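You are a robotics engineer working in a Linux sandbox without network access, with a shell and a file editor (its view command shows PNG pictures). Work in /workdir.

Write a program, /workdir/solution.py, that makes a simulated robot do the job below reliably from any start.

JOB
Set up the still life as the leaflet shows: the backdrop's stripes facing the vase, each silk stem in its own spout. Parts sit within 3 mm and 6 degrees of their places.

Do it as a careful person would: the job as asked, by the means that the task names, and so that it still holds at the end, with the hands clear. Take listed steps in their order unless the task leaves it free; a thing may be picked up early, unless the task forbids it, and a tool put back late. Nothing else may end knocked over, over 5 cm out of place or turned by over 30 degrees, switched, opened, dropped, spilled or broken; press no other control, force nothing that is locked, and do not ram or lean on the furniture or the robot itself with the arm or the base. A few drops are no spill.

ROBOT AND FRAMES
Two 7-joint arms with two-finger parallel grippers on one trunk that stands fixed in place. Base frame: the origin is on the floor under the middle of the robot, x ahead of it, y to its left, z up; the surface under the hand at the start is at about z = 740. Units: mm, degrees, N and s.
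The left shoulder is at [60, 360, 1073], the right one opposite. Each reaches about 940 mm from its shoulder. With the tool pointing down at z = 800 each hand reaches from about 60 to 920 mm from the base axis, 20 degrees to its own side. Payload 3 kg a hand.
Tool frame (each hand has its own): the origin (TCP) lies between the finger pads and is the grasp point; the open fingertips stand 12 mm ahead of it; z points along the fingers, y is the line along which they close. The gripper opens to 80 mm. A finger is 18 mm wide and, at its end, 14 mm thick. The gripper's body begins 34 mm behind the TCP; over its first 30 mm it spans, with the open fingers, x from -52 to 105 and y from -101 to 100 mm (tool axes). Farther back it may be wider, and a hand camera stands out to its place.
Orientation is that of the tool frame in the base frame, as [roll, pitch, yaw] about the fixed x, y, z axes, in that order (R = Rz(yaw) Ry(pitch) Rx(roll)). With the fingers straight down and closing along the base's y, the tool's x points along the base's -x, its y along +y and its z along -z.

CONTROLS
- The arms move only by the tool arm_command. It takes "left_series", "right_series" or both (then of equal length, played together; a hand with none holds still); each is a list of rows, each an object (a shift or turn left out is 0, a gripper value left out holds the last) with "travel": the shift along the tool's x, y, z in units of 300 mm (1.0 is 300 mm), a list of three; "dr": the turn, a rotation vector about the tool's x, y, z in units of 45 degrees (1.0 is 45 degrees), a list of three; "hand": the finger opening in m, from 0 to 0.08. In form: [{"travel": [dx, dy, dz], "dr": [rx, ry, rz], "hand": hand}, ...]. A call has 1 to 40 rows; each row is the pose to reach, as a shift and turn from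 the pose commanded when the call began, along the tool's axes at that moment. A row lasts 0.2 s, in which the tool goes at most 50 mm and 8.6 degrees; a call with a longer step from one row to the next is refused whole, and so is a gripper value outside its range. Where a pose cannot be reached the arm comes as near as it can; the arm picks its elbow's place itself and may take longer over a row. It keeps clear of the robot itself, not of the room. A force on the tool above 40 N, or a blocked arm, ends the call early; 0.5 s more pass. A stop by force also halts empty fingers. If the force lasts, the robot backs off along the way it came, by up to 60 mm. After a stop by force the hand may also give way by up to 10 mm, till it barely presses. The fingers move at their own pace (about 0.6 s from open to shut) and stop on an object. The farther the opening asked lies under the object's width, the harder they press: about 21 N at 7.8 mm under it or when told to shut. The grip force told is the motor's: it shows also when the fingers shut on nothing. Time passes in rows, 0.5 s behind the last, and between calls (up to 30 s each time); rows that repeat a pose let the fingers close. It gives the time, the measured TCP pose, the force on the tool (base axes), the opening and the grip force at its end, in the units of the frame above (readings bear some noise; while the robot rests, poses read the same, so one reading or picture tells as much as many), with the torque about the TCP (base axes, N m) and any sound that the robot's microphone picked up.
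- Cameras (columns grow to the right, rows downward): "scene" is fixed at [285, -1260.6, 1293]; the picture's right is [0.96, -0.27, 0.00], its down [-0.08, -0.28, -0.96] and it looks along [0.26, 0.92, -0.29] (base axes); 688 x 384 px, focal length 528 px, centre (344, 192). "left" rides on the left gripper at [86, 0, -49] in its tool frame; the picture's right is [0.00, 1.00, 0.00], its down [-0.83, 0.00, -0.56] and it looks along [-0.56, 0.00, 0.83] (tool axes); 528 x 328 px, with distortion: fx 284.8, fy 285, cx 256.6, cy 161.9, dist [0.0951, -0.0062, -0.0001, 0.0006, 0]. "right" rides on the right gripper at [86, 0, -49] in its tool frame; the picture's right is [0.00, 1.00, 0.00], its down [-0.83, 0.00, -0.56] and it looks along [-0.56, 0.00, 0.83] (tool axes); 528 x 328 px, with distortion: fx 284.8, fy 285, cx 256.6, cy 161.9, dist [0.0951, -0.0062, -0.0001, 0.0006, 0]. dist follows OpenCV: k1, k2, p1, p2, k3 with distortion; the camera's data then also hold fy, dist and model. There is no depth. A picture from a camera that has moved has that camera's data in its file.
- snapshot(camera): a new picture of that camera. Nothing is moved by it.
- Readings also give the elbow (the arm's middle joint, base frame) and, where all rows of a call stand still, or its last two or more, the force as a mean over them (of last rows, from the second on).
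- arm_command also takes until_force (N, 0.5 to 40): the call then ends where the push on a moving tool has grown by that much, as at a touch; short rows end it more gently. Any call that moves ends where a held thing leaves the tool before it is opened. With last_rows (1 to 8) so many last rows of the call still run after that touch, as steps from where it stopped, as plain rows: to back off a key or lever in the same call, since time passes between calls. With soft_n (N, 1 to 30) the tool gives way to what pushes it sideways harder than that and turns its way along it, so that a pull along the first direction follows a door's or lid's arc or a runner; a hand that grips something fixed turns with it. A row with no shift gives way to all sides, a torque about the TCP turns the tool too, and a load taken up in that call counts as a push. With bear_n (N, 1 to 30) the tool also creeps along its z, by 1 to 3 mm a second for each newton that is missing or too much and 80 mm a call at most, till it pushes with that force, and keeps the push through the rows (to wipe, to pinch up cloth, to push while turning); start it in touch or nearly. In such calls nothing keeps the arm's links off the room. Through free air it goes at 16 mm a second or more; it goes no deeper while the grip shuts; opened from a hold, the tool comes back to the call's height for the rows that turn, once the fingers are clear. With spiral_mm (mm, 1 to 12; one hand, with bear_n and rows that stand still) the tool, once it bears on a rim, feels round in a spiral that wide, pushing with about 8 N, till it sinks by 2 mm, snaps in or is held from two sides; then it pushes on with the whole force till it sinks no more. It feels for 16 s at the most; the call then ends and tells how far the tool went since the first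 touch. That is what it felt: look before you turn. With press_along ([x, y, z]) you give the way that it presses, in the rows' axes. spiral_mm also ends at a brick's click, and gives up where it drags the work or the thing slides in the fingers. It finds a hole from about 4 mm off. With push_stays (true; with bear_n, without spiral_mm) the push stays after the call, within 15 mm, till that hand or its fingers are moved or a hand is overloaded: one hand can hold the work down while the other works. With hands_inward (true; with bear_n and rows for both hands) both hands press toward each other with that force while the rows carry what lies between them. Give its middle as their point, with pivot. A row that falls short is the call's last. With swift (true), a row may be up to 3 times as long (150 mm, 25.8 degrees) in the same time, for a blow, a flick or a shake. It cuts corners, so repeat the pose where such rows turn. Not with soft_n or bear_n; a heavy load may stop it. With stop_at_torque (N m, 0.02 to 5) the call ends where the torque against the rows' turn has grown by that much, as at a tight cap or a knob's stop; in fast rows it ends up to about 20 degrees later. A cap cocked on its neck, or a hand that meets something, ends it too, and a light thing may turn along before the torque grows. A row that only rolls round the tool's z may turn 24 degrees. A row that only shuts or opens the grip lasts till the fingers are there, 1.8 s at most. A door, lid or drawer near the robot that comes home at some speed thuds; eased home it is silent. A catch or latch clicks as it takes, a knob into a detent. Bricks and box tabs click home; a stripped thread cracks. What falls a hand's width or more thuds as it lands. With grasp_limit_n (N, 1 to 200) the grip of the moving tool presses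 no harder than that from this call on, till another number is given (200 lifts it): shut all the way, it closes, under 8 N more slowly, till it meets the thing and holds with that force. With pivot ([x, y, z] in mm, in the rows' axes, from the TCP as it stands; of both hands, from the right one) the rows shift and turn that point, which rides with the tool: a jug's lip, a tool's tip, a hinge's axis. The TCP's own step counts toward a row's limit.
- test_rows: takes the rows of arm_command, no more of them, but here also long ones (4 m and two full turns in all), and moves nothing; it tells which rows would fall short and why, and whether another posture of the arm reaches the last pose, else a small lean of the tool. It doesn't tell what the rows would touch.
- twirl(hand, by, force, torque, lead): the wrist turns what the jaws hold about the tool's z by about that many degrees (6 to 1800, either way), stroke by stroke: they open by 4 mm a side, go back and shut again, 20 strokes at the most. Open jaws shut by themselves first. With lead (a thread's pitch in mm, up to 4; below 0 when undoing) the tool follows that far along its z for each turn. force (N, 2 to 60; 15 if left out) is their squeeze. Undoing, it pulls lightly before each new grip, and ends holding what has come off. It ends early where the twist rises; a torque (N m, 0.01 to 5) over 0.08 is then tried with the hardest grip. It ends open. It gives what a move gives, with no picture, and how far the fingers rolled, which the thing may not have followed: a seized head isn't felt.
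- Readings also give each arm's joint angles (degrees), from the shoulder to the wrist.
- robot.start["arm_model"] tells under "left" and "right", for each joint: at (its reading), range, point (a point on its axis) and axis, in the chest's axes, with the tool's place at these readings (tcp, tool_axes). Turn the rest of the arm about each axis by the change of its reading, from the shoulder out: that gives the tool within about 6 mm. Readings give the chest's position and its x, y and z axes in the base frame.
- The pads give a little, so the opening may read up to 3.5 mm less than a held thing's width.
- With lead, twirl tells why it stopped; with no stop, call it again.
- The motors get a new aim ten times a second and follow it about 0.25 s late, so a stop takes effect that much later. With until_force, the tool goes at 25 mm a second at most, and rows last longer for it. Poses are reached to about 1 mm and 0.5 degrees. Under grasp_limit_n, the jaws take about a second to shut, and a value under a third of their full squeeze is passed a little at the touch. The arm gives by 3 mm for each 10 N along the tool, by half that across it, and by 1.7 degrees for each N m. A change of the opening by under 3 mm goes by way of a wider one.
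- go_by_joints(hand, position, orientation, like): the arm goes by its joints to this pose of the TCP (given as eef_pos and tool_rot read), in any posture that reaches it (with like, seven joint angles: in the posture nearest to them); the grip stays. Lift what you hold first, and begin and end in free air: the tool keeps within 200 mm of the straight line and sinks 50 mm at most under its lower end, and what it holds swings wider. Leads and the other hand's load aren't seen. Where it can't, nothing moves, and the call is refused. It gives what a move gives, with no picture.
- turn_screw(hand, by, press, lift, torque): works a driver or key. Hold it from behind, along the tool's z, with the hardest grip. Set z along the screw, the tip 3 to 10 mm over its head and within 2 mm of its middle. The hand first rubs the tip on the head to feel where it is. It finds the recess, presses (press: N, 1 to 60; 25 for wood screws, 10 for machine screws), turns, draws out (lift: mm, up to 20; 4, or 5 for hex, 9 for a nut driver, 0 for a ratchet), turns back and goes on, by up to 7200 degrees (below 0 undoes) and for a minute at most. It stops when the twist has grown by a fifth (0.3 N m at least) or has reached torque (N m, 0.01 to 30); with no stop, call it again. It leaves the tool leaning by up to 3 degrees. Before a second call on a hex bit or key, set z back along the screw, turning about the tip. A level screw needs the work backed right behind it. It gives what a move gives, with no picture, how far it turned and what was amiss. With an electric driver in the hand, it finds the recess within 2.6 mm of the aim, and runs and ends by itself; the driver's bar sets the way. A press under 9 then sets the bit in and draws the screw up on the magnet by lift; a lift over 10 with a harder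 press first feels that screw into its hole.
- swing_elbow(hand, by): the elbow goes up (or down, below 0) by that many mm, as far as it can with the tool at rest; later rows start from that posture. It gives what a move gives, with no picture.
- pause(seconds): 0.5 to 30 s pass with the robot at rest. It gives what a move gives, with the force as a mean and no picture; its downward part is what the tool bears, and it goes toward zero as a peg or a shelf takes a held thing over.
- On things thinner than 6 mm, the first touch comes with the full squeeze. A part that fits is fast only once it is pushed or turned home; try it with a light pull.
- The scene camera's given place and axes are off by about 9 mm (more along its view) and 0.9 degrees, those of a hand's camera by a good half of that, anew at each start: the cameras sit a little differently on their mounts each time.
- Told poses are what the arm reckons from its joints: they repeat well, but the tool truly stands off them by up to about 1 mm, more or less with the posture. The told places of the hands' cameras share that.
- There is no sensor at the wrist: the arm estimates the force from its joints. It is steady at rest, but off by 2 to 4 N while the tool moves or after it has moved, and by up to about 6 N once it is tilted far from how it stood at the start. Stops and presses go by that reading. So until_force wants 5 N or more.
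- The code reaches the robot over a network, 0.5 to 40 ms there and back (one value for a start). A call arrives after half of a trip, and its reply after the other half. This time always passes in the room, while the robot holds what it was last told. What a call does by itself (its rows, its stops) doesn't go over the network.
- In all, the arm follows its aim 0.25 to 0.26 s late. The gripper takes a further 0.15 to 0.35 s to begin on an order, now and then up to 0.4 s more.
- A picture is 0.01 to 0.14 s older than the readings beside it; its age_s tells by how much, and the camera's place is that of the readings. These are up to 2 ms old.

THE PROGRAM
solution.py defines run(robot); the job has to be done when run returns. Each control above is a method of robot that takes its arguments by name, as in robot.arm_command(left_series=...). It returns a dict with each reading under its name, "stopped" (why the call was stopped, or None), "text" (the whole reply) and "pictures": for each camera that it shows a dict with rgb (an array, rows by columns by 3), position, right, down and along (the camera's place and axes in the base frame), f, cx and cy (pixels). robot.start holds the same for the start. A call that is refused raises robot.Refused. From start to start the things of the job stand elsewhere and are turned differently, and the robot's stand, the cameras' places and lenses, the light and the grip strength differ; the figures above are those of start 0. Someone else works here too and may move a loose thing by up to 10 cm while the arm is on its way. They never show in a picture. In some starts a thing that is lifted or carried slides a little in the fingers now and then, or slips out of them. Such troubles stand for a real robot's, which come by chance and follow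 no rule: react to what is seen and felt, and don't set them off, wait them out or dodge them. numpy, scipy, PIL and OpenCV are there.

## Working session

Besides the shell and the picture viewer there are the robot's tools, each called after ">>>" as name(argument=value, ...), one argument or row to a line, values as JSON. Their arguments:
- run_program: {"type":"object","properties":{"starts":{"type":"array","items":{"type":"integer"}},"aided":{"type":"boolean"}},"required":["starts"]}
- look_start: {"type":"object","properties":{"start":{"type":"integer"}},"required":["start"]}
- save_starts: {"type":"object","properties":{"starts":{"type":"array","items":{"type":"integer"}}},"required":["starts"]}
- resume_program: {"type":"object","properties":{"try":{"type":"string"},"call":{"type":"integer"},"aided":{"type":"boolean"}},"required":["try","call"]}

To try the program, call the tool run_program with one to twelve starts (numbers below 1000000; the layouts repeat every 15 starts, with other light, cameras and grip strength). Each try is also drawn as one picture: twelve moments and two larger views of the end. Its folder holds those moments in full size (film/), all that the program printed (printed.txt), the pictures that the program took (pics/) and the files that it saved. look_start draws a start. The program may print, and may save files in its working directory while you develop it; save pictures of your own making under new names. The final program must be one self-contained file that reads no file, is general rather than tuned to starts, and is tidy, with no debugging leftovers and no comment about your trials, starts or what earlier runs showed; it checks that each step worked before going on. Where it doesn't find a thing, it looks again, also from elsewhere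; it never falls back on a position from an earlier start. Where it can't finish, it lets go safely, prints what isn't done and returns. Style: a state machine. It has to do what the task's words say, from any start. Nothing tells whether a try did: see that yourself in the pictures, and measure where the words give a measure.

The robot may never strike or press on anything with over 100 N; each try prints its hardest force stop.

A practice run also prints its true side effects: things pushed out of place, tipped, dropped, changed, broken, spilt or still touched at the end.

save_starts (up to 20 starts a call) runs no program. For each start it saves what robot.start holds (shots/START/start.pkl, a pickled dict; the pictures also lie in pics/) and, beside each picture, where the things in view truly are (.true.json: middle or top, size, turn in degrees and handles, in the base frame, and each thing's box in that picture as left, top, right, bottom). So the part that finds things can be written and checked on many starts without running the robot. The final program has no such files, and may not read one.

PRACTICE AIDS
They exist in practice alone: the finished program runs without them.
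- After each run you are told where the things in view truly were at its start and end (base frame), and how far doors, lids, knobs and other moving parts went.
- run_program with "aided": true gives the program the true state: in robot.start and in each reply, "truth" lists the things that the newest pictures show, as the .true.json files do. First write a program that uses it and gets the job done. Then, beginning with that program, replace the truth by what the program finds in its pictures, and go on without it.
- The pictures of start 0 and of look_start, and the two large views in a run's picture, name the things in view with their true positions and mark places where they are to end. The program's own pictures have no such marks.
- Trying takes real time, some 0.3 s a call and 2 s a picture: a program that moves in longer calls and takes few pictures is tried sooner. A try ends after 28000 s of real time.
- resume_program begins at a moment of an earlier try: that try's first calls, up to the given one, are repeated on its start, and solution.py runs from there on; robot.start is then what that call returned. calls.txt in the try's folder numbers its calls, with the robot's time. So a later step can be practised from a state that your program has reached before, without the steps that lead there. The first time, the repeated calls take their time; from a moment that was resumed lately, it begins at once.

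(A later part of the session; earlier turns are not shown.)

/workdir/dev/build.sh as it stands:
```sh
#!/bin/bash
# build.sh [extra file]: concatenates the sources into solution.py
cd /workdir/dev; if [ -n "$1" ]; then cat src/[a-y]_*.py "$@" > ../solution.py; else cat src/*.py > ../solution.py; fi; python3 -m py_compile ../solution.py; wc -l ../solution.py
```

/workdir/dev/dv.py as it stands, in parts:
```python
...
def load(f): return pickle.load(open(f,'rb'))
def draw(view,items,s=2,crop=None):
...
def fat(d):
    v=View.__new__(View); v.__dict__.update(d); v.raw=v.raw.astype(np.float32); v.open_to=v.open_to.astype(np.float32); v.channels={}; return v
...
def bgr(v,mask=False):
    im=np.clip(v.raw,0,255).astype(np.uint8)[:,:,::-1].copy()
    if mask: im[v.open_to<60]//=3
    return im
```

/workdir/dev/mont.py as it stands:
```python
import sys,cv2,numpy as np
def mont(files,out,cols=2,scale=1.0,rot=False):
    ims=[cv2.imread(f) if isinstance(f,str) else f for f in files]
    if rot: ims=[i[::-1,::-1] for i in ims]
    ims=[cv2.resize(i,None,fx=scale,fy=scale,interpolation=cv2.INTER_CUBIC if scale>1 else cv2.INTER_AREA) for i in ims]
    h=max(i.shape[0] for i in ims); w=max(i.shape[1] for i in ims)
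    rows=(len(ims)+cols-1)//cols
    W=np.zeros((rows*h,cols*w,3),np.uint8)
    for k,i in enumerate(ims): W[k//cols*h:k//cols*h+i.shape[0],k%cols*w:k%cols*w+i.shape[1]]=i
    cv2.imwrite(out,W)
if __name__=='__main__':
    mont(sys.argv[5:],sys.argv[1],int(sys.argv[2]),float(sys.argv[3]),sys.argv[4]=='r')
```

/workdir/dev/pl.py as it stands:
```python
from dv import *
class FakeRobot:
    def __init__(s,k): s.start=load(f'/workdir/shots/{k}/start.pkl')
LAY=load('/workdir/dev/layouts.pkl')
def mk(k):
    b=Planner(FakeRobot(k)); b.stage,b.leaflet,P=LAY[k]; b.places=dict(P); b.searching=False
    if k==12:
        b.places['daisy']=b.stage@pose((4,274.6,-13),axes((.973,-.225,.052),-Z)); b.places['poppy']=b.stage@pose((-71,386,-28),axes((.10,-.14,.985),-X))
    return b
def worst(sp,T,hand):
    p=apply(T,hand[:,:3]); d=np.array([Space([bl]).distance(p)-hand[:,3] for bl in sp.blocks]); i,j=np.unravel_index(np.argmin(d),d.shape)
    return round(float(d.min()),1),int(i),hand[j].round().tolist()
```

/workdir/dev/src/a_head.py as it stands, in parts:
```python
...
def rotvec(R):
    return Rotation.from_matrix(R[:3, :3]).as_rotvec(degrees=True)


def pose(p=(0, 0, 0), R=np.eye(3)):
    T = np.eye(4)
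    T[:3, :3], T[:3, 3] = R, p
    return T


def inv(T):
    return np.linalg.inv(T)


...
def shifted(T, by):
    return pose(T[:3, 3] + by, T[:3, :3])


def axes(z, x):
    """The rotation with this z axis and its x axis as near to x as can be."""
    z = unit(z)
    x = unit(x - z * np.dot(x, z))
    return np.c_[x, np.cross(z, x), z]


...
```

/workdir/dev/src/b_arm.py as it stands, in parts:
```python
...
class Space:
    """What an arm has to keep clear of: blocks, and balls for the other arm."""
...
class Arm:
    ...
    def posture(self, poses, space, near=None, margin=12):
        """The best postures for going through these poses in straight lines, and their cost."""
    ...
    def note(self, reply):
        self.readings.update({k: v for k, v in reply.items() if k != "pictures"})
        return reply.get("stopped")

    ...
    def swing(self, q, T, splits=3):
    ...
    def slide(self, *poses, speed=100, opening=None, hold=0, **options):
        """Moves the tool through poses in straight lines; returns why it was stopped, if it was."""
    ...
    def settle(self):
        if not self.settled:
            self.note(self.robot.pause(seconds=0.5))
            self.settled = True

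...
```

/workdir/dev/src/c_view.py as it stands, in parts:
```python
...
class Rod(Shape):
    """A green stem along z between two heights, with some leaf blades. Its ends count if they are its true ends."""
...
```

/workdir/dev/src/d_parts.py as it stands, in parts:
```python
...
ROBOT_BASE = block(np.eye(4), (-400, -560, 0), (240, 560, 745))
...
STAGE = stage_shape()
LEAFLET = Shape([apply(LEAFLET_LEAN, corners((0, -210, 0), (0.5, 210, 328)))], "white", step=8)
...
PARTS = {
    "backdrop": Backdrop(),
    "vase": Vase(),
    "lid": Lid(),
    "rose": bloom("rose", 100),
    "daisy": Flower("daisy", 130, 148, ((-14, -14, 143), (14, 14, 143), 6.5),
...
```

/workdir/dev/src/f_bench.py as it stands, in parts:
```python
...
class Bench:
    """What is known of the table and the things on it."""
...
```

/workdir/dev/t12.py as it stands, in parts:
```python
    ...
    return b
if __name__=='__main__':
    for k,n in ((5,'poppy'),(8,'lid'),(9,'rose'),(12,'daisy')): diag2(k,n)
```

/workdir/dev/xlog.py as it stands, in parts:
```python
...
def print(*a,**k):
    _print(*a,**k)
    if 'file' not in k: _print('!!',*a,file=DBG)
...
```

```bash
cd /workdir/runs/013_start15; grep -v ' view ' debug.txt | cut -c1-190 | sed -n 1,150p
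```

```text
survey #0 t0 r0 cpu1 
search #36 t52 r51 cpu2 
choose #65 t89 r97 cpu10 
  . place backdrop [-49.2 336.5 -17.8] z[-0.    0.04  1.  ] y[-1. -0. -0.]  [353.7  90. ]
  . place vase [-172.5  -50.3  -17.6] z[-0.01 -0.01  1.  ] y[-0.69  0.73  0.  ]  [159.7  43.4]
  . place lid [-126.2 -309.3  -14.2] z[-0.01  0.01  1.  ] y[-0.93  0.37 -0.01]  
  . place poppy [122.   91.2 -23.3] z[0.62 0.77 0.13] y[-0.78  0.63  0.  ]  
  . place rose [-269.6  139.5  -28.1] z[0.93 0.3  0.23] y[-0.31  0.95 -0.  ]  
  . place sprig [-109.   227.2  -10.9] z[-0.03  0.    1.  ] y[-0.02  1.   -0.  ]  
  . place daisy [-299.4  102.8  -42.9] z[ 0.95 -0.11  0.3 ] y[ 0.12  0.99 -0.  ]  
  . place fern [ 11.6 225.8 -14.3] z[-0.02  0.01  1.  ] y[-0.02  1.   -0.01]  
inspect_part #65 t89 r97 cpu11 poppy left ASIDE c106 o11 hold[-5.  0. 51.] z[1. 0. 0.]
  . fit#21 poppy v[20, 21] sh0.93 met[118, 114] d[ 2.3 -0.7 -0.8] r[-0.2 -0.8  0. ] [122.3  90.4 -25.7] z[0.62 0.78 0.14] y[-0.78  0.62  0.  ]
  . fit#22 poppy v[20, 21] sh0.91 met[119, 109] d[-0.2 -0.  -0.1] r[-0.  -0.1  0. ] [122.2  90.3 -25.5] z[0.62 0.78 0.14] y[-0.78  0.62  0.  ]
fetch #73 t110 r115 cpu11 poppy left ASIDE c114 o11 hold[-9.  0. 51.] z[1. 0. 0.]
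  . #74 cmd left rows5 op11.0 F[0.0, -0.4, -1.0] M[0.04, 0.02, 0.03]  
  . fit#23 poppy v[22] sh0.88 met[99] d[-0.6 -0.  -0.1] r[-0.1 -0.4  0. ] [122.1  90.2 -24.9] z[0.61 0.78 0.15] y[-0.78  0.62 -0.  ]
  . fit#24 poppy v[22] sh0.86 met[98] d[-0.2 -0.1 -0.3] r[-0.1  0.3  0. ] [122.6  90.6 -24.6] z[0.61 0.78 0.14] y[-0.78  0.62 -0.  ]
grasp #77 t119 r125 cpu12 
  . #78 cmd left rows4 op11.0 F[0.1, 0.6, 0.3] M[-0.04, 0.05, 0.06]  
  . #79 cmd left rows10 op11.0 F[0.2, -0.4, 1.5] M[0.0, 0.02, 0.06]  
  . #80 cmd left rows5 op3.8 F[0.8, -0.1, 1.7] M[-0.05, 0.06, 0.11]  
  . #81 cmd left rows6 op3.8 F[1.3, 0.3, -1.0] M[-0.12, 0.15, 0.02]  
carry #81 t127 r133 cpu12 poppy left ASIDE c114 o11 hold[-9.1 -0.2 50.2] z[ 1. -0.  0.]
lay_down #83 t130 r137 cpu12 
  . #84 cmd left rows10 op3.8 F[0.0, 0.0, 0.7] M[0.12, 0.09, 0.08]  
  . #85 cmd left rows5 op10.9 F[0.1, 0.2, 0.9] M[0.12, 0.08, 0.06]  
  . #86 cmd left rows6 op10.9 F[-0.1, -0.5, -1.4] M[-0.03, 0.05, 0.08]  
  . fit#25 poppy v[23, 24] sh1.00 met[126, 126] d[ 2.7 -5.9  0.1] r[-6.7  0.3  0. ] [-130.8 -238.2  -13.2] z[0.99 0.11 0.12] y[-0.08  0.97 -0.22]
  . fit#26 poppy v[23, 24] sh1.00 met[126, 126] d[ 0.3 -0.1  0.9] r[-0.1 -0.1  0. ] [-130.8 -238.4  -13.4] z[0.98 0.12 0.13] y[-0.09  0.97 -0.22]
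choose #92 t145 r154 cpu12 
  . place poppy [-130.8 -238.4  -13.4] z[0.98 0.12 0.13] y[-0.09  0.97 -0.22]  
inspect_part #92 t145 r154 cpu12 backdrop left seat c47 o22 hold[  0.   0. 228.] z[ 0.  0. -1.]
  . fit#27 backdrop v[25, 26] sh0.65 met[146, 153] d[-0.7 -0.9 -0.4] r[-0.1  0.2 -0.4] [-48.3 335.9 -18.2] z[-0.    0.04  1.  ] y[-1.    0.01 -0.  ]
fetch #98 t155 r165 cpu13 backdrop left seat c57 o22 hold[  0.   0. 228.] z[ 0.  0. -1.]
  . #99 cmd left rows5 op21.8 F[1.1, -0.4, 0.0] M[-0.06, 0.05, -0.15]  
  . fit#28 backdrop v[27] sh0.82 met[33] d[0.3 0.2 0.2] r[-0.1 -0.2  0.3] [-48.5 336.2 -18.1] z[-0.01  0.04  1.  ] y[-1.    0.   -0.01]
grasp #102 t160 r170 cpu13 
  . #103 cmd left rows6 op21.8 F[-0.3, -1.3, 0.6] M[0.19, 0.09, -0.1]  
  . #104 cmd left rows10 op21.8 F[-0.6, -0.5, 1.4] M[0.08, 0.02, -0.04]  
  . #105 cmd left rows5 op2.9 F[-0.7, -0.5, 1.1] M[0.08, 0.02, -0.03]  
  . #106 cmd left rows6 op2.9 F[0.4, -0.2, -0.4] M[0.01, 0.12, -0.07]  
carry #106 t168 r179 cpu13 backdrop left seat c57 o22 hold[ -0.1  -0.5 228.3] z[-0. -0. -1.]
align #109 t174 r188 cpu13 
  . fit#29 stage v[28, 29, 30] sh0.81 met[286, 216, 184] d[ 0. -0. -0.] r[ 0. -0. -0.] [ 0. -0. -0.] z[-0. -0.  1.] y[0. 1. 0.]
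  . fit#30 backdrop v[28, 29, 30] sh0.85 met[125, 58, 0] d[-2.3 -1.1  0.4] r[0.1 0.  0.5] [55.7 -3.6 59.1] z[-0.    0.03  1.  ] y[-0.01  1.   -0.03]
  . #118 cmd left rows10 op2.9 F[0.0, -0.7, -0.2] M[0.11, 0.16, 0.0]  
  . fit#31 stage v[31, 32] sh0.75 met[215, 195] d[ 0. -0. -0.] r[ 0. -0. -0.] [ 0. -0. -0.] z[-0. -0.  1.] y[0. 1. 0.]
  . fit#32 backdrop v[31, 32, 28] sh0.81 met[62, 0, 120] d[ 0.3  0.2 -0.2] r[-0.   0.1  0.1] [57.5 -2.  33.4] z[0.   0.03 1.  ] y[-0.    1.   -0.03]
  . #121 cmd left rows4 op2.9 F[-0.2, -0.4, -0.5] M[0.02, 0.08, -0.05]  
  . fit#33 stage v[33, 34] sh0.74 met[209, 195] d[ 0. -0. -0.] r[ 0. -0. -0.] [ 0. -0. -0.] z[-0. -0.  1.] y[0. 1. 0.]
  . fit#34 backdrop v[33, 34, 28] sh0.86 met[63, 0, 120] d[-0.1 -0.1  0.1] r[-0. -0. -0.] [58.8 -3.7 33.2] z[-0.    0.04  1.  ] y[-0.    1.   -0.04]
  . #124 cmd left rows4 op2.9 F[0.6, -0.3, -0.3] M[0.02, 0.13, 0.01]  
  . fit#35 stage v[35, 36] sh0.74 met[213, 194] d[ 0. -0. -0.] r[ 0. -0. -0.] [ 0. -0. -0.] z[-0. -0.  1.] y[0. 1. 0.]
  . fit#36 backdrop v[35, 36, 28] sh0.82 met[59, 0, 123] d[-0.3 -0.1  0.2] r[-0.   0.1  0. ] [58.  -2.8 33.9] z[0.   0.04 1.  ] y[ 0.01  1.   -0.03]
insert #126 t191 r221 cpu16 backdrop left seat c57 o22 hold[  1.4   0.7 227.8] z[ 0. -0. -1.]
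  . #127 cmd left rows29 op2.9 F[0.4, -0.2, -0.6] M[0.01, 0.09, -0.08]  
  . #128 cmd left rows5 op21.8 F[0.5, -1.8, 0.3] M[0.19, 0.11, -0.11]  
  . #129 cmd left rows6 op21.8 F[0.4, -1.1, -0.7] M[0.05, -0.05, -0.01]  
check #129 t201 r235 cpu16 
  . fit#37 stage v[37, 38] sh0.66 met[164, 163] d[ 0. -0. -0.] r[ 0. -0. -0.] [ 0. -0. -0.] z[-0. -0.  1.] y[0. 1. 0.]
  . fit#38 backdrop v[37, 38] sh0.96 met[49, 0] d[ 0.1 -0.  -0. ] r[-0.9 -1.8  0.1] [58.  -0.2  0.5] z[-0.03  0.01  1.  ] y[-0.01  1.   -0.02]
choose #132 t202 r238 cpu17 
  . place backdrop [58.  -0.2  0.5] z[-0.03  0.01  1.  ] y[-0.01  1.   -0.02] SEATED [0.6 1.9]
inspect_part #132 t202 r238 cpu17 vase right seat c49 o12 hold[ 0.  0. 84.] z[-0. -0. -1.]
  . fit#39 vase v[39, 40] sh0.69 met[155, 163] d[0.2 0.6 0.8] r[ 0.5  0.  -0.5] [-172.8  -49.7  -16.8] z[ 0.   -0.02  1.  ] y[-0.68  0.73  0.01]
fetch #139 t214 r249 cpu17 vase right seat c49 o12 hold[ 0.  0. 84.] z[-0. -0. -1.]
  . #140 cmd right rows5 op12.2 F[0.1, -1.0, -3.1] M[-0.05, -0.03, 0.28]  
  . fit#40 vase v[41] sh0.79 met[185] d[ 0.1 -0.9  0.8] r[-0.7  1.   0.5] [-172.1  -50.4  -16. ] z[0.01 0.01 1.  ] y[-0.69  0.73 -0.  ]
grasp #144 t222 r256 cpu17 
  . #145 cmd right rows4 op12.2 F[-0.8, 1.8, -0.7] M[-0.2, 0.09, 0.05]  
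  . #146 cmd right rows9 op12.2 F[-1.0, 0.7, -0.2] M[-0.16, 0.09, 0.07]  
  . #147 cmd right rows5 op41.8 F[-1.5, 0.1, 0.4] M[-0.06, 0.06, 0.08]  
  . #148 cmd right rows6 op42.0 F[-1.8, 0.2, -4.6] M[-0.08, 0.0, -0.05]  
carry #148 t234 r268 cpu17 vase right seat c49 o12 hold[ 0.1  0.2 83.7] z[ 0. -0. -1.]
align #149 t236 r271 cpu17 
  . fit#41 stage v[42, 43, 44] sh0.59 met[227, 172, 203] d[ 0.  0. -0.] r[-0.  0.  0.] [ 0.  0. -0.] z[0. 0. 1.] y[-0.  1. -0.]
  . fit#42 vase v[42, 43, 44] sh0.57 met[117, 70, 61] d[-1.3 -1.2  0.3] r[-0.4  1.2  3.6] [-23.2  -1.4  36. ] z[0.02 0.01 1.  ] y[-0.06  1.   -0.01]
  . #163 cmd right rows10 op43.4 F[-1.5, 1.1, -2.7] M[-0.16, -0.01, -0.02]  
  . fit#43 stage v[45, 46] sh0.52 met[138, 174] d[0. 0. 0.] r[-0.  0.  0.] [0. 0. 0.] z[0. 0. 1.] y[-0.  1. -0.]
  . fit#44 vase v[45, 46, 42] sh0.54 met[75, 54, 122] d[-0.4  0.  -0.9] r[-0.2  0.1  0. ] [-21.6   0.4   9.5] z[-0. -0.  1.] y[0. 1. 0.]
  . #166 cmd right rows4 op43.4 F[0.2, 1.0, -2.3] M[-0.14, 0.2, -0.04]  
  . fit#45 stage v[47, 48] sh0.50 met[135, 169] d[0. 0. 0.] r[-0.  0.  0.] [0. 0. 0.] z[0. 0. 1.] y[-0.  1. -0.]
  . fit#46 vase v[47, 48, 42] sh0.58 met[79, 59, 137] d[0.4 0.6 0.1] r[ 0.7 -0.6 -0.2] [-21.9   0.5  11. ] z[-0.01 -0.01  1.  ] y[0.   1.   0.01]
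  . #169 cmd right rows4 op43.6 F[-0.5, 0.6, -3.4] M[-0.12, 0.05, -0.07]  
  . fit#47 stage v[49, 50] sh0.50 met[134, 171] d[0. 0. 0.] r[-0.  0.  0.] [0. 0. 0.] z[0. 0. 1.] y[-0.  1. -0.]
  . fit#48 vase v[49, 50, 42] sh0.57 met[74, 57, 130] d[-0.  -0.4 -0.1] r[-0.4  0.1 -0.1] [-22.9  -0.6  11.1] z[0.   0.01 1.  ] y[ 0.01  1.   -0.01]
  . #172 cmd right rows4 op43.7 F[0.0, -0.1, -4.0] M[-0.06, 0.09, 0.0]  
  . fit#49 stage v[51, 52] sh0.51 met[139, 168] d[0. 0. 0.] r[-0.  0.  0.] [0. 0. 0.] z[0. 0. 1.] y[-0.  1. -0.]
  . fit#50 vase v[51, 52, 42] sh0.57 met[72, 54, 130] d[-0.1  0.2  0.1] r[0.1 0.1 0.1] [-21.2   0.6  10.8] z[-0. -0.  1.] y[-0.  1.  0.]
  . #175 cmd right rows4 op43.7 F[0.7, 1.2, -2.5] M[-0.12, 0.2, 0.04]  
  . fit#51 stage v[53, 54] sh0.52 met[143, 172] d[0. 0. 0.] r[-0.  0.  0.] [0. 0. 0.] z[0. 0. 1.] y[-0.  1. -0.]
  . fit#52 vase v[53, 54, 42] sh0.56 met[73, 52, 126] d[-0.   0.2 -0.2] r[0.1 0.2 0.2] [-21.9   0.1  10.9] z[ 0. -0.  1.] y[-0.01  1.    0.  ]
insert #177 t266 r318 cpu22 vase right seat c49 o12 hold[ 0.1  0.5 84.4] z[ 0.02 -0.   -1.  ]
  . #178 cmd right rows9 op43.8 F[-0.9, 0.2, -2.9] M[-0.03, 0.14, 0.06] stopped in row 7 (right hand): the force on the tool changed by as much as was asked; the commanded pose now lies on t
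!! insert: the vase does not go in: stopped in row 7 (right hand): the force on the tool changed by as much as was asked; the commanded pose now lies on the row's line, as far along as the t
recover #178 t269 r321 cpu22 
  . #179 cmd right rows6 op43.9 F[-0.7, 1.3, -2.8] M[-0.18, 0.14, -0.06]  
carry #179 t270 r323 cpu22 vase right seat c49 o12 hold[ 0.1  0.5 84.4] z[ 0.02 -0.   -1.  ]
align #183 t277 r331 cpu22 
  . fit#53 stage v[55, 56, 57] sh0.59 met[222, 167, 214] d[ 0.  0. -0.] r[-0.  0.  0.] [ 0.  0. -0.] z[0. 0. 1.] y[-0.  1. -0.]
  . fit#54 vase v[55, 56, 57] sh0.57 met[90, 75, 76] d[ 0.1 -0.4  0.6] r[-0.4  0.5 -1.8] [-21.8  -0.2  35.9] z[0.01 0.01 1.  ] y[ 0.03  1.   -0.01]
  . #196 cmd right rows10 op44.8 F[-1.1, 1.6, -4.0] M[-0.18, -0.02, 0.04]  
  . fit#55 stage v[58, 59] sh0.51 met[139, 168] d[0. 0. 0.] r[-0.  0.  0.] [0. 0. 0.] z[0. 0. 1.] y[-0.  1. -0.]
  . fit#56 vase v[58, 59, 55] sh0.49 met[72, 75, 65] d[-0.3  0.6 -0.7] r[ 0.1  0.8 -0.2] [-22.4   0.8  10. ] z[ 0.01 -0.    1.  ] y[0.01 1.   0.  ]
  . #199 cmd right rows4 op44.9 F[-1.0, 0.9, -2.3] M[-0.1, 0.01, -0.06]  
  . fit#57 stage v[60, 61] sh0.51 met[141, 167] d[0. 0. 0.] r[-0.  0.  0.] [0. 0. 0.] z[0. 0. 1.] y[-0.  1. -0.]
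  . fit#58 vase v[60, 61, 55] sh0.50 met[85, 69, 73] d[ 0.4 -0.1 -0. ] r[ 0.1 -0.5  0.3] [-21.3   0.   11.2] z[-0.01 -0.    1.  ] y[-0.01  1.    0.  ]
  . #202 cmd right rows4 op44.9 F[-1.4, 1.2, -2.4] M[-0.16, -0.04, -0.03]  
  . fit#59 stage v[62, 63] sh0.51 met[142, 164] d[0. 0. 0.] r[-0.  0.  0.] [0. 0. 0.] z[0. 0. 1.] y[-0.  1. -0.]
  . fit#60 vase v[62, 63, 55] sh0.50 met[79, 76, 80] d[ 0.1  0.3 -0.1] r[ 0.3 -0.4  0.2] [-22.1   0.2  11.2] z[-0.01 -0.01  1.  ] y[-0.    1.    0.01]
  . #205 cmd right rows4 op45.0 F[-0.5, 0.4, -3.0] M[-0.1, 0.11, 0.02]  
  . fit#61 stage v[64, 65] sh0.51 met[137, 170] d[0. 0. 0.] r[-0.  0.  0.] [0. 0. 0.] z[0. 0. 1.] y[-0.  1. -0.]
  . fit#62 vase v[64, 65, 55] sh0.49 met[76, 73, 64] d[-0.2 -0.1  0.1] r[-0.3  0.9 -0.4] [-22.4  -0.   10.2] z[0.02 0.01 1.  ] y[ 0.01  1.   -0.01]
  . #208 cmd right rows5 op45.0 F[-0.9, 1.4, -2.3] M[-0.16, 0.12, 0.02]  
  . fit#63 stage v[66, 67] sh0.51 met[143, 164] d[0. 0. 0.] r[-0.  0.  0.] [0. 0. 0.] z[0. 0. 1.] y[-0.  1. -0.]
  . fit#64 vase v[66, 67, 55] sh0.52 met[83, 81, 69] d[-0.4  0.   0.1] r[-0.2 -0.  -0.3] [-22.   -0.2  11.6] z[0.   0.01 1.  ] y[ 0.01  1.   -0.01]
!! align: the vase does not come in line
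recover #210 t304 r372 cpu26 
  . #211 cmd right rows4 op45.1 F[-0.3, 0.2, -2.6] M[-0.09, 0.08, 0.05]  
carry #211 t305 r374 cpu26 vase right seat c49 o12 hold[-1.2 -0.2 84.5] z[ 0.04  0.01 -1.  ]
align #215 t312 r382 cpu26 
  . fit#65 stage v[68, 69, 70] sh0.60 met[230, 169, 207] d[ 0.  0. -0.] r[-0.  0.  0.] [ 0.  0. -0.] z[0. 0. 1.] y[-0.  1. -0.]
  . fit#66 vase v[68, 69, 70] sh0.64 met[92, 97, 78] d[0.6 0.4 0.4] r[ 0.1 -0.5 -1.4] [-21.2   0.6  36. ] z[-0. -0.  1.] y[0.02 1.   0.  ]
  . #229 cmd right rows10 op45.5 F[-1.3, 1.4, -2.4] M[-0.21, 0.1, 0.05]  
  . fit#67 stage v[71, 72] sh0.51 met[139, 169] d[0. 0. 0.] r[-0.  0.  0.] [0. 0. 0.] z[0. 0. 1.] y[-0.  1. -0.]
  . fit#68 vase v[71, 72, 68] sh0.53 met[87, 78, 68] d[-0.5 -0.1 -0.9] r[-0.3  0.8  0.2] [-22.2  -0.2  10. ] z[0.01 0.   1.  ] y[ 0.  1. -0.]
  . #232 cmd right rows4 op45.5 F[-0.8, 0.8, -2.0] M[-0.13, 0.17, 0.07]  
  . fit#69 stage v[73, 74] sh0.50 met[141, 163] d[0. 0. 0.] r[-0.  0.  0.] [0. 0. 0.] z[0. 0. 1.] y[-0.  1. -0.]
  . fit#70 vase v[73, 74, 68] sh0.55 met[87, 87, 70] d[ 0.  -0.   0.2] r[-0.  -0.2  0.2] [-21.9  -0.4  11.2] z[-0.01  0.    1.  ] y[-0.  1. -0.]
  . #235 cmd right rows4 op45.5 F[-0.2, -0.1, -2.5] M[-0.07, 0.21, 0.08]  
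  . fit#71 stage v[75, 76] sh0.52 met[139, 175] d[0. 0. 0.] r[-0.  0.  0.] [0. 0. 0.] z[0. 0. 1.] y[-0.  1. -0.]
  . fit#72 vase v[75, 76, 68] sh0.56 met[84, 77, 70] d[-0.  -0.  -0.1] r[-0.1  0.1 -0.2] [-22.   -0.2  10.6] z[0. 0. 1.] y[ 0.  1. -0.]
  . #238 cmd right rows4 op45.5 F[-0.3, -0.2, -2.6] M[-0.05, 0.2, 0.11]  
  . fit#73 stage v[77, 78] sh0.53 met[144, 174] d[0. 0. 0.] r[-0.  0.  0.] [0. 0. 0.] z[0. 0. 1.] y[-0.  1. -0.]
  . fit#74 vase v[77, 78, 68] sh0.53 met[86, 77, 71] d[ 0.  0. -0.] r[ 0.1 -0.1  0. ] [-22.1  -0.1  10.7] z[ 0. -0.  1.] y[0. 1. 0.]
insert #240 t338 r419 cpu29 vase right seat c49 o12 hold[-1.6 -0.9 84.7] z[ 0.04  0.01 -1.  ]
  . #241 cmd right rows9 op45.5 F[0.9, -0.3, -3.4] M[-0.08, 0.2, 0.0]  
  . #242 cmd right rows5 op12.1 F[-1.7, 1.3, -1.8] M[-0.25, -0.07, -0.01]  
  . #243 cmd right rows5 op12.1 F[0.6, 0.4, 0.0] M[-0.09, 0.16, -0.08]  
check #243 t345 r425 cpu29 
  . fit#75 stage v[79, 80] sh0.50 met[130, 206] d[ 0.  0. -0.] r[-0.  0.  0.] [ 0.  0. -0.] z[0. 0. 1.] y[-0.  1. -0.]
  . fit#76 vase v[79, 80] sh0.52 met[103, 123] d[ 0.3 -0.9 -1.5] r[-0.9  1.6 -1.7] [-22.2  -0.5  -0.5] z[0.03 0.01 1.  ] y[ 0.03  1.   -0.02]
choose #246 t346 r427 cpu29 
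  . place vase [-22.2  -0.5  -0.5] z[0.03 0.01 1.  ] y[ 0.03  1.   -0.02] SEATED [0.8 2.4]
inspect_part #246 t346 r427 cpu29 lid right seat c66 o21 hold[ 0.6 45.6 41.8] z[ 0.35 -0.22 -0.91]
  . fit#77 lid v[81, 82] sh0.88 met[161, 122] d[ 0.2  0.1 -0.1] r[ 0.2 -0.3 -0.1] [-126.3 -309.1  -14.3] z[-0.01  0.    1.  ] y[-0.93  0.37 -0.01]
fetch #255 t360 r438 cpu30 lid right seat c66 o21 hold[ 0.6 45.6 41.8] z[ 0.35 -0.22 -0.91]
  . #256 cmd right rows5 op21.1 F[-1.4, 1.0, -0.1] M[-0.22, 0.1, -0.14]  
  . fit#78 lid v[83] sh0.90 met[156] d[ 0.6 -0.6  0.2] r[-0.5  0.8  0.1] [-127.  -309.4  -14.1] z[-0.   -0.01  1.  ] y[ 0.93 -0.37 -0.  ]
```

```bash
cd /workdir/dev; cat > ov.py <<'E'
from dv import *
import sys
def R(run): return glob.glob(f'/workdir/runs/{int(run):03}_*')[0] if str(run).isdigit() else glob.glob(f'/workdir/runs/{run}*')[0]
def shape_named(n):
    return STAGE if n=='stage' else LEAFLET if n=='leaflet' else PARTS[n[:-7]].seated_shape if n.endswith('_seated') else Rod(0,78,True) if n=='rod' else PARTS[n].shape
def fit_views(d,k,after=True):
    f=load(d+'/fits.pkl')['fits'][k]; vs=[]
    for n,T,w in zip(f['views'],f['after' if after else 'before'],f['white']):
        v=fat(load(f'{d}/v{n:03}.pkl')); v.T=T; v.white=w; vs.append(v)
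    return f,vs
if __name__=='__main__':
    d=R(sys.argv[1]); s=float(sys.argv[2]); crop=tuple(map(int,sys.argv[3].split('x'))) if sys.argv[3]!='0' else None; ims=[]
    for k in sys.argv[5:]:
        if k[0]=='v': ims.append(cv2.resize(bgr(fat(load(f'{d}/v{int(k[1:]):03}.pkl')),True),None,fx=s,fy=s)); continue
        f,vs=fit_views(d,int(k))
        for v in vs:
            try: im=draw(v,[(shape_named(f['name']),f['T'])],s,crop)
            except Exception: im=draw(v,[],s)[:crop[1],:crop[0]]
            im=np.ascontiguousarray(im); cv2.putText(im,f'{k}:v{v.n}',(4,14),0,.5,(0,255,255),1); ims.append(im)
    mont(ims,'/tmp/o.png',int(sys.argv[4]))
E
python3 ov.py 013_start15 2 520x420 3 42 30; cd ../runs/013_start15; grep -v ' view ' debug.txt | cut -c1-170 | sed -n 151,200p; grep -v ' view ' debug.txt | grep -E '^[a-z!]' | cut -c1-100 | sed -n 40,90p
```

```text
grasp #259 t369 r446 cpu30 
  . #260 cmd right rows4 op21.1 F[-1.8, 1.8, -0.1] M[-0.13, 0.12, 0.1]  
  . #261 cmd right rows10 op21.1 F[-0.9, 2.0, -1.5] M[-0.2, 0.19, 0.16]  
  . #262 cmd right rows5 op12.6 F[0.2, 1.2, -0.6] M[-0.2, 0.22, 0.15]  
  . #263 cmd right rows6 op12.6 F[-1.2, 1.3, -2.1] M[-0.12, 0.04, 0.06]  
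carry #263 t376 r454 cpu30 lid right seat c66 o21 hold[ 0.8 45.6 42. ] z[ 0.35 -0.22 -0.91]
align #265 t380 r460 cpu30 
  . fit#79 vase v[84, 85, 86] sh0.46 met[103, 102, 75] d[ 0.3  0.9 -1. ] r[0.2 0.2 0.2] [-21.9   0.4  -1.5] z[0.03 0.01 1.  ] y[ 0.03  1.   -0.01]
  . fit#80 lid v[84, 85, 86] sh0.54 met[127, 104, 52] d[ 1.8  2.4 -1.2] r[ 0.1 -0.7 -1.3] [-17.    4.1 116.5] z[0.01 0.01 1.  ] y[ 0.05  1.   -0.01]
  . #277 cmd right rows10 op12.6 F[-0.1, 0.1, -1.8] M[0.01, 0.02, 0.06]  
  . fit#81 vase v[87, 88] sh0.34 met[80, 58] d[-0.  0. -0.] r[-0. -0. -0.] [-21.9   0.4  -1.5] z[0.03 0.01 1.  ] y[ 0.03  1.   -0.01]
  . fit#82 lid v[87, 88, 84] sh0.53 met[107, 56, 121] d[-0.3  0.2  0. ] r[-0.  -0.1 -1.1] [-18.7   0.7  92.1] z[0.03 0.02 1.  ] y[ 0.04  1.   -0.02]
  . #280 cmd right rows4 op12.6 F[-0.5, 0.6, -2.7] M[-0.1, -0.03, 0.04]  
  . fit#83 vase v[89, 90] sh0.36 met[79, 69] d[-0. -0. -0.] r[-0. -0. -0.] [-21.9   0.4  -1.5] z[0.03 0.01 1.  ] y[ 0.03  1.   -0.01]
  . fit#84 lid v[89, 90, 84] sh0.53 met[93, 61, 124] d[0.5 0.1 0.1] r[ 0.1 -0.3  0.3] [-18.7   1.5  91.6] z[0.03 0.01 1.  ] y[ 0.02  1.   -0.01]
  . #283 cmd right rows4 op12.6 F[-0.6, -0.1, -2.4] M[-0.01, -0.12, 0.04]  
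  . fit#85 vase v[91, 92] sh0.34 met[80, 62] d[-0.  0. -0.] r[-0. -0. -0.] [-21.9   0.4  -1.5] z[0.03 0.01 1.  ] y[ 0.03  1.   -0.01]
  . fit#86 lid v[91, 92, 84] sh0.52 met[96, 52, 126] d[-0.1  0.   0. ] r[ 0.   0.  -0.4] [-19.7   1.5  92.3] z[0.03 0.   1.  ] y[ 0.04  1.   -0.  ]
  . #286 cmd right rows4 op12.6 F[-0.9, -1.2, -1.8] M[0.1, -0.08, 0.08]  
  . fit#87 vase v[93, 94] sh0.34 met[81, 63] d[-0.  0. -0.] r[ 0. -0. -0.] [-21.9   0.4  -1.5] z[0.03 0.01 1.  ] y[ 0.03  1.   -0.01]
  . fit#88 lid v[93, 94, 84] sh0.52 met[95, 57, 122] d[-0.4 -0.2 -0.1] r[-0.2  0.2  0.2] [-19.2   1.   92.3] z[0.04 0.01 1.  ] y[ 0.02  1.   -0.02]
  . #289 cmd right rows4 op12.6 F[0.0, -1.1, -2.8] M[0.06, 0.01, 0.11]  
  . fit#89 vase v[95, 96] sh0.32 met[80, 56] d[-0.  0. -0.] r[-0. -0. -0.] [-21.9   0.4  -1.5] z[0.03 0.01 1.  ] y[ 0.03  1.   -0.01]
  . fit#90 lid v[95, 96, 84] sh0.51 met[94, 54, 123] d[-0. -0. -0.] r[-0.   0.   0.2] [-19.3   1.5  91.6] z[0.03 0.01 1.  ] y[ 0.02  1.   -0.01]
!! align: the lid does not come in line
recover #291 t407 r506 cpu35 
  . #292 cmd right rows5 op12.6 F[0.1, 0.6, -3.5] M[-0.01, -0.05, 0.03]  
carry #292 t409 r508 cpu35 lid right seat c66 o21 hold[-1.7 43.1 43.2] z[ 0.35 -0.21 -0.91]
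align #296 t417 r518 cpu35 
  . fit#91 vase v[97, 98, 99] sh0.48 met[98, 113, 84] d[-0.9  0.4 -0.7] r[-0.1  1.3 -0.8] [-22.7   0.8  -2.2] z[0.05 0.01 1.  ] y[ 0.04  1.   -0.01]
  . fit#92 lid v[97, 98, 99] sh0.53 met[121, 105, 47] d[ 1.7  0.4 -0.3] r[ 0.4 -0.1  0.4] [-16.2   2.1 116.5] z[0.03 0.   1.  ] y[ 0.02  1.   -0.  ]
carry #308 t435 r544 cpu38 lid right ASIDE c66 o21 hold[-3.  43.  43.2] z[ 0.35 -0.22 -0.91]
lay_down #313 t445 r558 cpu38 
  . #314 cmd right rows10 op12.6 F[0.0, 1.5, -2.7] M[-0.19, -0.08, -0.01]  
  . #315 cmd right rows5 op20.6 F[-0.8, 0.5, -2.9] M[-0.19, -0.19, 0.08]  
  . #316 cmd right rows5 op20.6 F[0.3, 0.0, -3.0] M[-0.12, -0.07, 0.03]  
  . fit#93 lid v[100, 101] sh0.87 met[165, 121] d[-2.5 -2.1  0.1] r[ 0.  -0.3  1.9] [-149.2  -63.2  -14.3] z[-0.  0.  1.] y[-0.04  1.   -0.  ]
choose #322 t459 r572 cpu39 
  . place vase [-22.7   0.8  -2.2] z[0.05 0.01 1.  ] y[ 0.04  1.   -0.01] SEATED [2.4 3.9]
  . place lid [-149.2  -63.2  -14.3] z[-0.  0.  1.] y[-0.04  1.   -0.  ]  [172.7   5.4]
inspect_part #322 t459 r572 cpu39 lid right ASIDE c34 o21 hold[ 0.6 45.6 41.8] z[ 0.35 -0.22 -0.91]
  . fit#94 lid v[102, 103] sh0.90 met[125, 165] d[-0.2 -0.2  0. ] r[-0.   0.1 -0.1] [-149.4  -63.4  -14.2] z[-0.  0.  1.] y[-0.03  1.   -0.  ]
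fetch #328 t466 r579 cpu39 lid right ASIDE c34 o21 hold[ 0.6 45.6 41.8] z[ 0.35 -0.22 -0.91]
  . #329 cmd right rows5 op20.6 F[-0.6, 2.3, -0.3] M[-0.27, 0.1, -0.02]  
  . fit#95 lid v[104] sh0.88 met[151] d[-0.1 -0.4 -0.1] r[-0.   0.8 -0.2] [-149.5  -63.8  -14.3] z[0.01 0.   1.  ] y[-0.03  1.   -0.  ]
grasp #332 t471 r582 cpu40 
  . #333 cmd right rows4 op20.6 F[0.9, 0.4, -0.3] M[-0.09, 0.1, 0.0]  
  . #334 cmd right rows10 op20.6 F[0.9, -1.2, -3.1] M[0.02, -0.01, 0.19]  
  . #335 cmd right rows5 op12.7 F[1.1, -0.2, -1.9] M[-0.1, 0.01, 0.16]  
  . #336 cmd right rows6 op12.7 F[0.3, -0.8, -2.3] M[0.08, -0.02, 0.01]  
!! align: the lid does not come in line
recover #291 t407 r506 cpu35 
carry #292 t409 r508 cpu35 lid right seat c66 o21 hold[-1.7 43.1 43.2] z[ 0.35 -0.21 -0.91]
align #296 t417 r518 cpu35 
carry #308 t435 r544 cpu38 lid right ASIDE c66 o21 hold[-3.  43.  43.2] z[ 0.35 -0.22 -0.91]
lay_down #313 t445 r558 cpu38 
choose #322 t459 r572 cpu39 
inspect_part #322 t459 r572 cpu39 lid right ASIDE c34 o21 hold[ 0.6 45.6 41.8] z[ 0.35 -0.22 -0.91]
fetch #328 t466 r579 cpu39 lid right ASIDE c34 o21 hold[ 0.6 45.6 41.8] z[ 0.35 -0.22 -0.91]
grasp #332 t471 r582 cpu40 
carry #336 t479 r589 cpu40 lid right ASIDE c34 o21 hold[ 1.4 46.  41.1] z[ 0.36 -0.23 -0.91]
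lay_down #337 t480 r590 cpu40 
choose #346 t494 r603 cpu40 
inspect_part #346 t494 r603 cpu40 lid right ASIDE c33 o21 hold[ 0.6 45.6 41.8] z[ 0.35 -0.22 -0.91]
fetch #352 t501 r611 cpu41 lid right ASIDE c33 o21 hold[ 0.6 45.6 41.8] z[ 0.35 -0.22 -0.91]
grasp #356 t506 r615 cpu41 
carry #360 t513 r623 cpu41 lid right ASIDE c33 o21 hold[ 0.4 45.5 41.9] z[ 0.36 -0.22 -0.91]
lay_down #361 t514 r624 cpu41 
choose #370 t528 r638 cpu41 
inspect_part #370 t528 r638 cpu42 lid right ASIDE c41 o21 hold[  0.6 -45.6  41.8] z[ 0.35  0.22 -0.9
fetch #376 t535 r645 cpu42 lid right ASIDE c41 o21 hold[  0.6 -45.6  41.8] z[ 0.35  0.22 -0.91]
grasp #381 t544 r652 cpu42 
carry #385 t551 r658 cpu42 lid right ASIDE c41 o21 hold[  0.5 -45.7  42.4] z[ 0.35  0.22 -0.91]
lay_down #386 t552 r660 cpu42 
choose #395 t565 r673 cpu43 
inspect_part #395 t565 r673 cpu43 lid right ASIDE c51 o21 hold[ 0.6 45.6 41.8] z[ 0.35 -0.22 -0.91]
fetch #401 t571 r680 cpu43 lid right ASIDE c51 o21 hold[ 0.6 45.6 41.8] z[ 0.35 -0.22 -0.91]
grasp #405 t576 r684 cpu43 
carry #409 t583 r692 cpu43 lid right ASIDE c51 o21 hold[ 0.3 45.5 42. ] z[ 0.35 -0.22 -0.91]
lay_down #410 t584 r693 cpu44 
choose #419 t597 r707 cpu44 
inspect_part #419 t597 r707 cpu44 lid right ASIDE c74 o21 hold[ 0.6 45.6 41.8] z[ 0.35 -0.22 -0.91]
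fetch #425 t604 r714 cpu45 lid right ASIDE c73 o21 hold[ 0.6 45.6 41.8] z[ 0.35 -0.22 -0.91]
grasp #429 t609 r718 cpu45 
carry #433 t616 r725 cpu45 lid right ASIDE c73 o21 hold[ 0.7 45.2 41.3] z[ 0.35 -0.23 -0.91]
lay_down #434 t617 r727 cpu45 
choose #443 t632 r743 cpu45 
inspect_part #443 t632 r743 cpu45 lid right ASIDE c33 o21 hold[ 0.6 45.6 41.8] z[ 0.35 -0.22 -0.91]
fetch #449 t639 r750 cpu46 lid right ASIDE c32 o21 hold[ 0.6 45.6 41.8] z[ 0.35 -0.22 -0.91]
grasp #453 t644 r755 cpu46 
carry #457 t651 r763 cpu46 lid right ASIDE c32 o21 hold[-0.4 45.8 42.1] z[ 0.35 -0.22 -0.91]
lay_down #458 t652 r765 cpu46 
choose #467 t666 r779 cpu46 
inspect_part #467 t666 r779 cpu47 lid right ASIDE c42 o21 hold[  0.6 -45.6  41.8] z[ 0.35  0.22 -0.9
fetch #473 t673 r785 cpu47 lid right ASIDE c43 o21 hold[  0.6 -45.6  41.8] z[ 0.35  0.22 -0.91]
grasp #478 t682 r792 cpu47 
carry #482 t690 r800 cpu47 lid right ASIDE c43 o21 hold[  0.1 -46.   41.4] z[ 0.36  0.22 -0.91]
lay_down #483 t691 r802 cpu47 
choose #492 t703 r815 cpu48 
inspect_part #492 t703 r816 cpu48 lid right ASIDE c84 o21 hold[  0.6 -45.6  41.8] z[ 0.35  0.22 -0.9
fetch #498 t710 r821 cpu48 lid right ASIDE c79 o21 hold[  0.6 -45.6  41.8] z[ 0.35  0.22 -0.91]
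```

View /tmp/o.png

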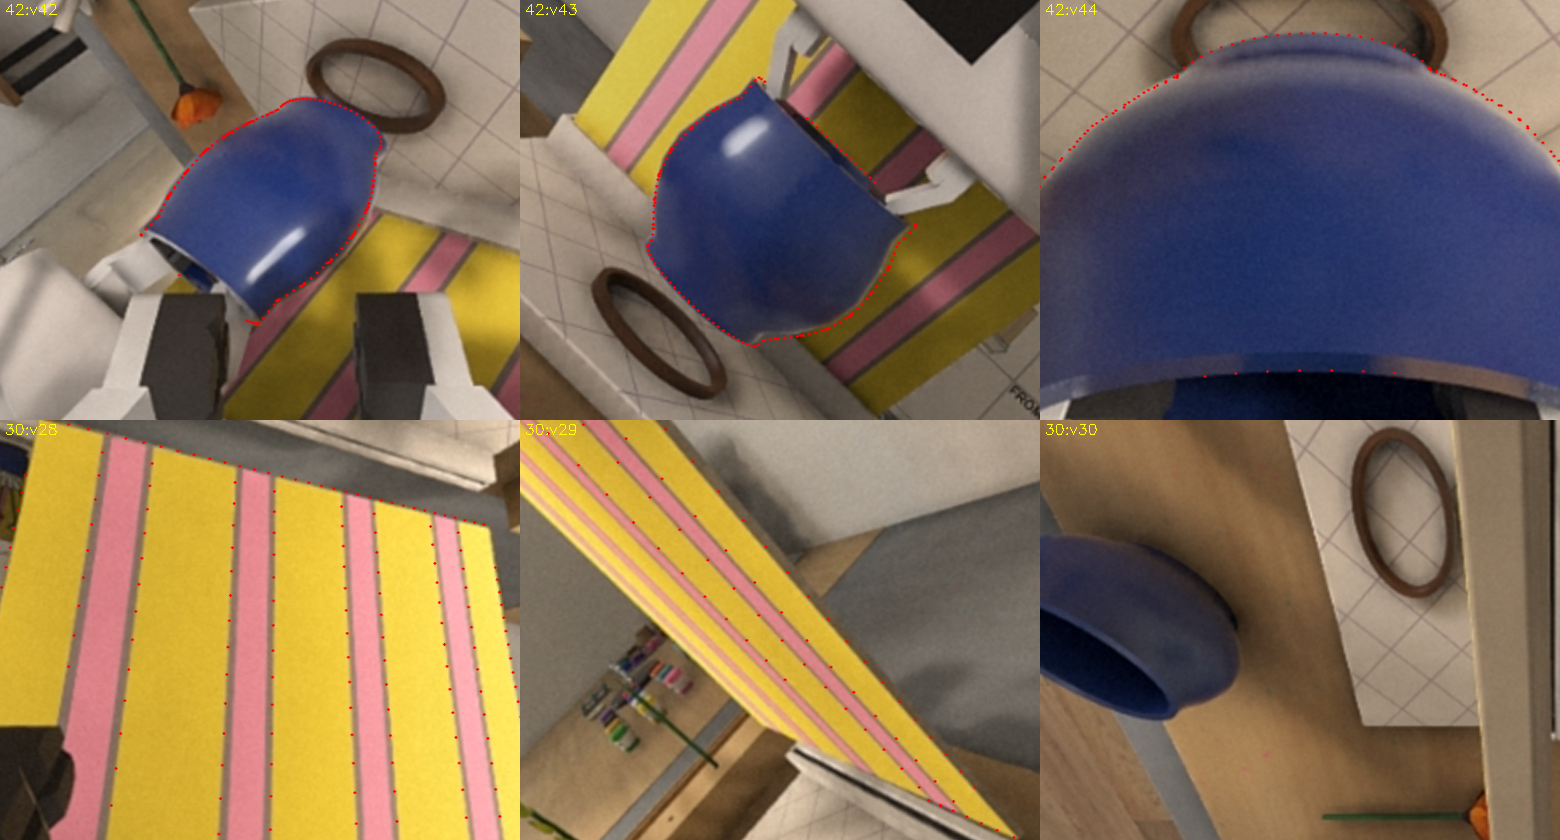

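```bash
cd /workdir/dev; cat > x7.py <<'E'


np.set_printoptions(suppress=True,precision=2,linewidth=200)
def run(robot):
    b=Bench(robot); a=b.arms['right']
    T=pose((620,-80,1000),axes((.9,.3,-.2),-Z)); sp=Space([ROBOT_BASE])
    q=a.posture([T],sp)[0][0]; a.swing(q,T); a.settle()
    def rep(t): print(t,'aim',a.aim[:3,3]-T[:3,3],'err',a.T[:3,3]-a.aim[:3,3],rotvec(a.T@inv(a.aim)),'F',b.readings['right_contact_force'])
    rep('swing')
    for d in ((0,0,-25),(0,0,0),(.5,0,0),(.5,0,0),(.5,0,0),(-.5,0,0),(-.5,0,0),(0,.5,0),(0,.5,0),(0,-.5,0),(0,0,-.5),(0,0,-5),(0,0,-25),(0,0,30),(0,0,-30),(0,18,25),(0,-18,-25)):
        a.slide(shifted(a.aim,d),speed=20,hold=3); rep(str(d))
    for k in range(3):
        b.arms['right'].note(robot.pause(seconds=1)); rep('pause')
E
./build.sh x7.py
```

```text
1955 ../solution.py
```

>>> run_program(
  starts=[15],
  aided=true,
)

```text
start 15: the program crashed; ended at 0 s after 0 calls; force stops 0; side effects: none; picture: runs/014_start15/film.png
truly, at the start (base frame, mm): striped backdrop middle [605.0, 315.0, 877.0], turned 0.0 degrees; flat vase middle [483.0, -76.0, 796.0], turned 134.0 degrees; five spout lid middle [530.0, -335.0, 776.0], turned -21.0 degrees; silk fern middle [665.0, 200.0, 835.0], turned -90.0 degrees; silk daisy middle [433.0, 67.0, 754.0], turned 86.0 degrees; silk rose middle [448.0, 132.0, 759.0], turned 4.0 degrees; silk poppy middle [823.0, 125.0, 753.0], turned 149.0 degrees; silk leaf sprig middle [544.0, 200.0, 834.0], turned -90.0 degrees; still life stage middle [655.0, -25.0, 771.0], turned -90.0 degrees; still life board middle [605.0, -25.0, 766.0], turned -90.0 degrees
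truly, at the end (base frame, mm): striped backdrop middle [605.0, 315.0, 877.0], turned 0.0 degrees; flat vase middle [483.0, -76.0, 796.0], turned 134.0 degrees; five spout lid middle [530.0, -335.0, 776.0], turned -21.0 degrees; silk fern middle [665.0, 200.0, 835.0], turned -90.0 degrees; silk daisy middle [433.0, 67.0, 754.0], turned 86.0 degrees; silk rose middle [448.0, 132.0, 759.0], turned 4.0 degrees; silk poppy middle [823.0, 125.0, 753.0], turned 149.0 degrees; silk leaf sprig middle [544.0, 200.0, 834.0], turned -90.0 degrees; still life stage middle [655.0, -25.0, 771.0], turned -90.0 degrees; still life board middle [605.0, -25.0, 766.0], turned -90.0 degrees
Traceback (most recent call last):
  File "solution.py", line 1949, in run
    q=a.posture([T],sp)[0][0]; a.swing(q,T); a.settle()
      ~~~~~~~~~~~~~~~~~^^^
TypeError: 'NoneType' object is not subscriptable
```

```bash
cd /workdir/runs; cat 014*/printed.txt; grep -v ' view ' 013_start28/debug.txt | cut -c1-170 | sed -n '28,52p'
```

```text
Traceback (most recent call last):
  File "solution.py", line 1949, in run
    q=a.posture([T],sp)[0][0]; a.swing(q,T); a.settle()
      ~~~~~~~~~~~~~~~~~^^^
TypeError: 'NoneType' object is not subscriptable
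  . fit#26 backdrop v[26, 27, 23] sh0.82 met[71, 0, 120] d[ 0.1  0.  -0.1] r[ 0. -0.  0.] [56.8 -2.6 33.9] z[0.   0.03 1.  ] y[-0.    1.   -0.03]
  . #97 cmd left rows4 op2.7 F[-1.4, 0.3, -0.2] M[0.16, 0.01, 0.2]  
  . fit#27 stage v[28, 29] sh0.67 met[213, 219] d[-0. -0. -0.] r[ 0. -0. -0.] [-0. -0. -0.] z[-0. -0.  1.] y[0. 1. 0.]
  . fit#28 backdrop v[28, 29, 23] sh0.82 met[74, 0, 118] d[0. 0. 0.] r[ 0. -0. -0.] [58.5 -2.5 32.7] z[0.   0.03 1.  ] y[-0.    1.   -0.03]
  . #100 cmd left rows4 op2.7 F[-1.0, 0.6, -1.8] M[0.1, 0.08, 0.11]  
  . fit#29 stage v[30, 31] sh0.65 met[211, 207] d[-0. -0. -0.] r[ 0. -0. -0.] [-0. -0. -0.] z[-0. -0.  1.] y[0. 1. 0.]
  . fit#30 backdrop v[30, 31, 23] sh0.81 met[70, 0, 121] d[-0.2 -0.1  0.2] r[-0.1  0.1 -0. ] [58.1 -3.9 34. ] z[-0.    0.04  1.  ] y[-0.    1.   -0.04]
  . #103 cmd left rows4 op2.7 F[-0.7, 1.0, -1.0] M[0.03, 0.15, 0.08]  
  . fit#31 stage v[32, 33] sh0.66 met[211, 214] d[-0. -0. -0.] r[ 0. -0. -0.] [-0. -0. -0.] z[-0. -0.  1.] y[0. 1. 0.]
  . fit#32 backdrop v[32, 33, 23] sh0.81 met[71, 0, 122] d[-0.  -0.   0.1] r[-0.  0.  0.] [58.1 -3.9 34. ] z[-0.    0.04  1.  ] y[-0.    1.   -0.04]
  . #106 cmd left rows4 op2.7 F[-1.2, -0.5, -1.8] M[0.16, 0.04, 0.22]  
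  . fit#33 stage v[34, 35] sh0.68 met[219, 216] d[-0. -0. -0.] r[ 0. -0. -0.] [-0. -0. -0.] z[-0. -0.  1.] y[0. 1. 0.]
  . fit#34 backdrop v[34, 35, 23] sh0.83 met[63, 0, 124] d[-0.   0.  -0.1] r[ 0.  -0.1 -0. ] [57.1 -2.1 33.6] z[0.   0.03 1.  ] y[ 0.    1.   -0.03]
!! align: the backdrop does not come in line
recover #108 t152 r182 cpu15 
  . #109 cmd left rows5 op2.7 F[-0.2, 0.8, -3.4] M[0.01, 0.05, 0.19]  
carry #109 t153 r184 cpu15 backdrop left seat c100 o22 hold[  1.1  60.1 229.1] z[-0.  0. -1.]
align #111 t157 r189 cpu15 
  . fit#35 stage v[36, 37, 38] sh0.78 met[271, 254, 207] d[-0.  0. -0.] r[ 0. -0. -0.] [-0.  0. -0.] z[-0. -0.  1.] y[0. 1. 0.]
  . fit#36 backdrop v[36, 37, 38] sh0.77 met[116, 63, 0] d[ 0.2  0.4 -0.4] r[ 0.1 -0.  -0.1] [58.6 -2.5 57.8] z[-0.    0.03  1.  ] y[ 0.    1.   -0.03]
  . #120 cmd left rows10 op2.7 F[-2.4, 0.5, 0.1] M[0.07, -0.27, 0.25]  
  . fit#37 stage v[39, 40] sh0.67 met[213, 217] d[-0. -0. -0.] r[ 0. -0. -0.] [-0. -0. -0.] z[-0. -0.  1.] y[0. 1. 0.]
  . fit#38 backdrop v[39, 40, 36] sh0.80 met[72, 0, 119] d[ 0.1  0.  -0. ] r[-0.  0.  0.] [58.4 -2.6 33.7] z[-0.    0.03  1.  ] y[-0.    1.   -0.03]
  . #123 cmd left rows4 op2.7 F[0.2, 0.1, -3.0] M[0.29, -0.09, 0.13]  
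  . fit#39 stage v[41, 42] sh0.65 met[213, 201] d[-0. -0. -0.] r[ 0. -0. -0.] [-0. -0. -0.] z[-0. -0.  1.] y[0. 1. 0.]
```

```bash
cd /workdir/dev; python3 - <<'E'
s=open('x7.py').read()
s=s.replace("T=pose((620,-80,1000),axes((.9,.3,-.2),-Z)); sp=Space([ROBOT_BASE])","T=pose((640,-80,1050),axes((.7,.7,-.2),Z)); sp=Space([ROBOT_BASE])")
open('x7.py','w').write(s)
E
python3 -c "
from pl import *
b=mk(0);a=b.arms['right'];print(a.posture([pose((640,-80,1050),axes((.7,.7,-.2),Z))],Space([ROBOT_BASE])))"; ./build.sh x7.py
```

```text
(array([[ 10.36,   7.52,  12.52, 126.54, 142.68,  37.01,  25.  ]]), np.float64(39.51135148269726))
1955 ../solution.py
```

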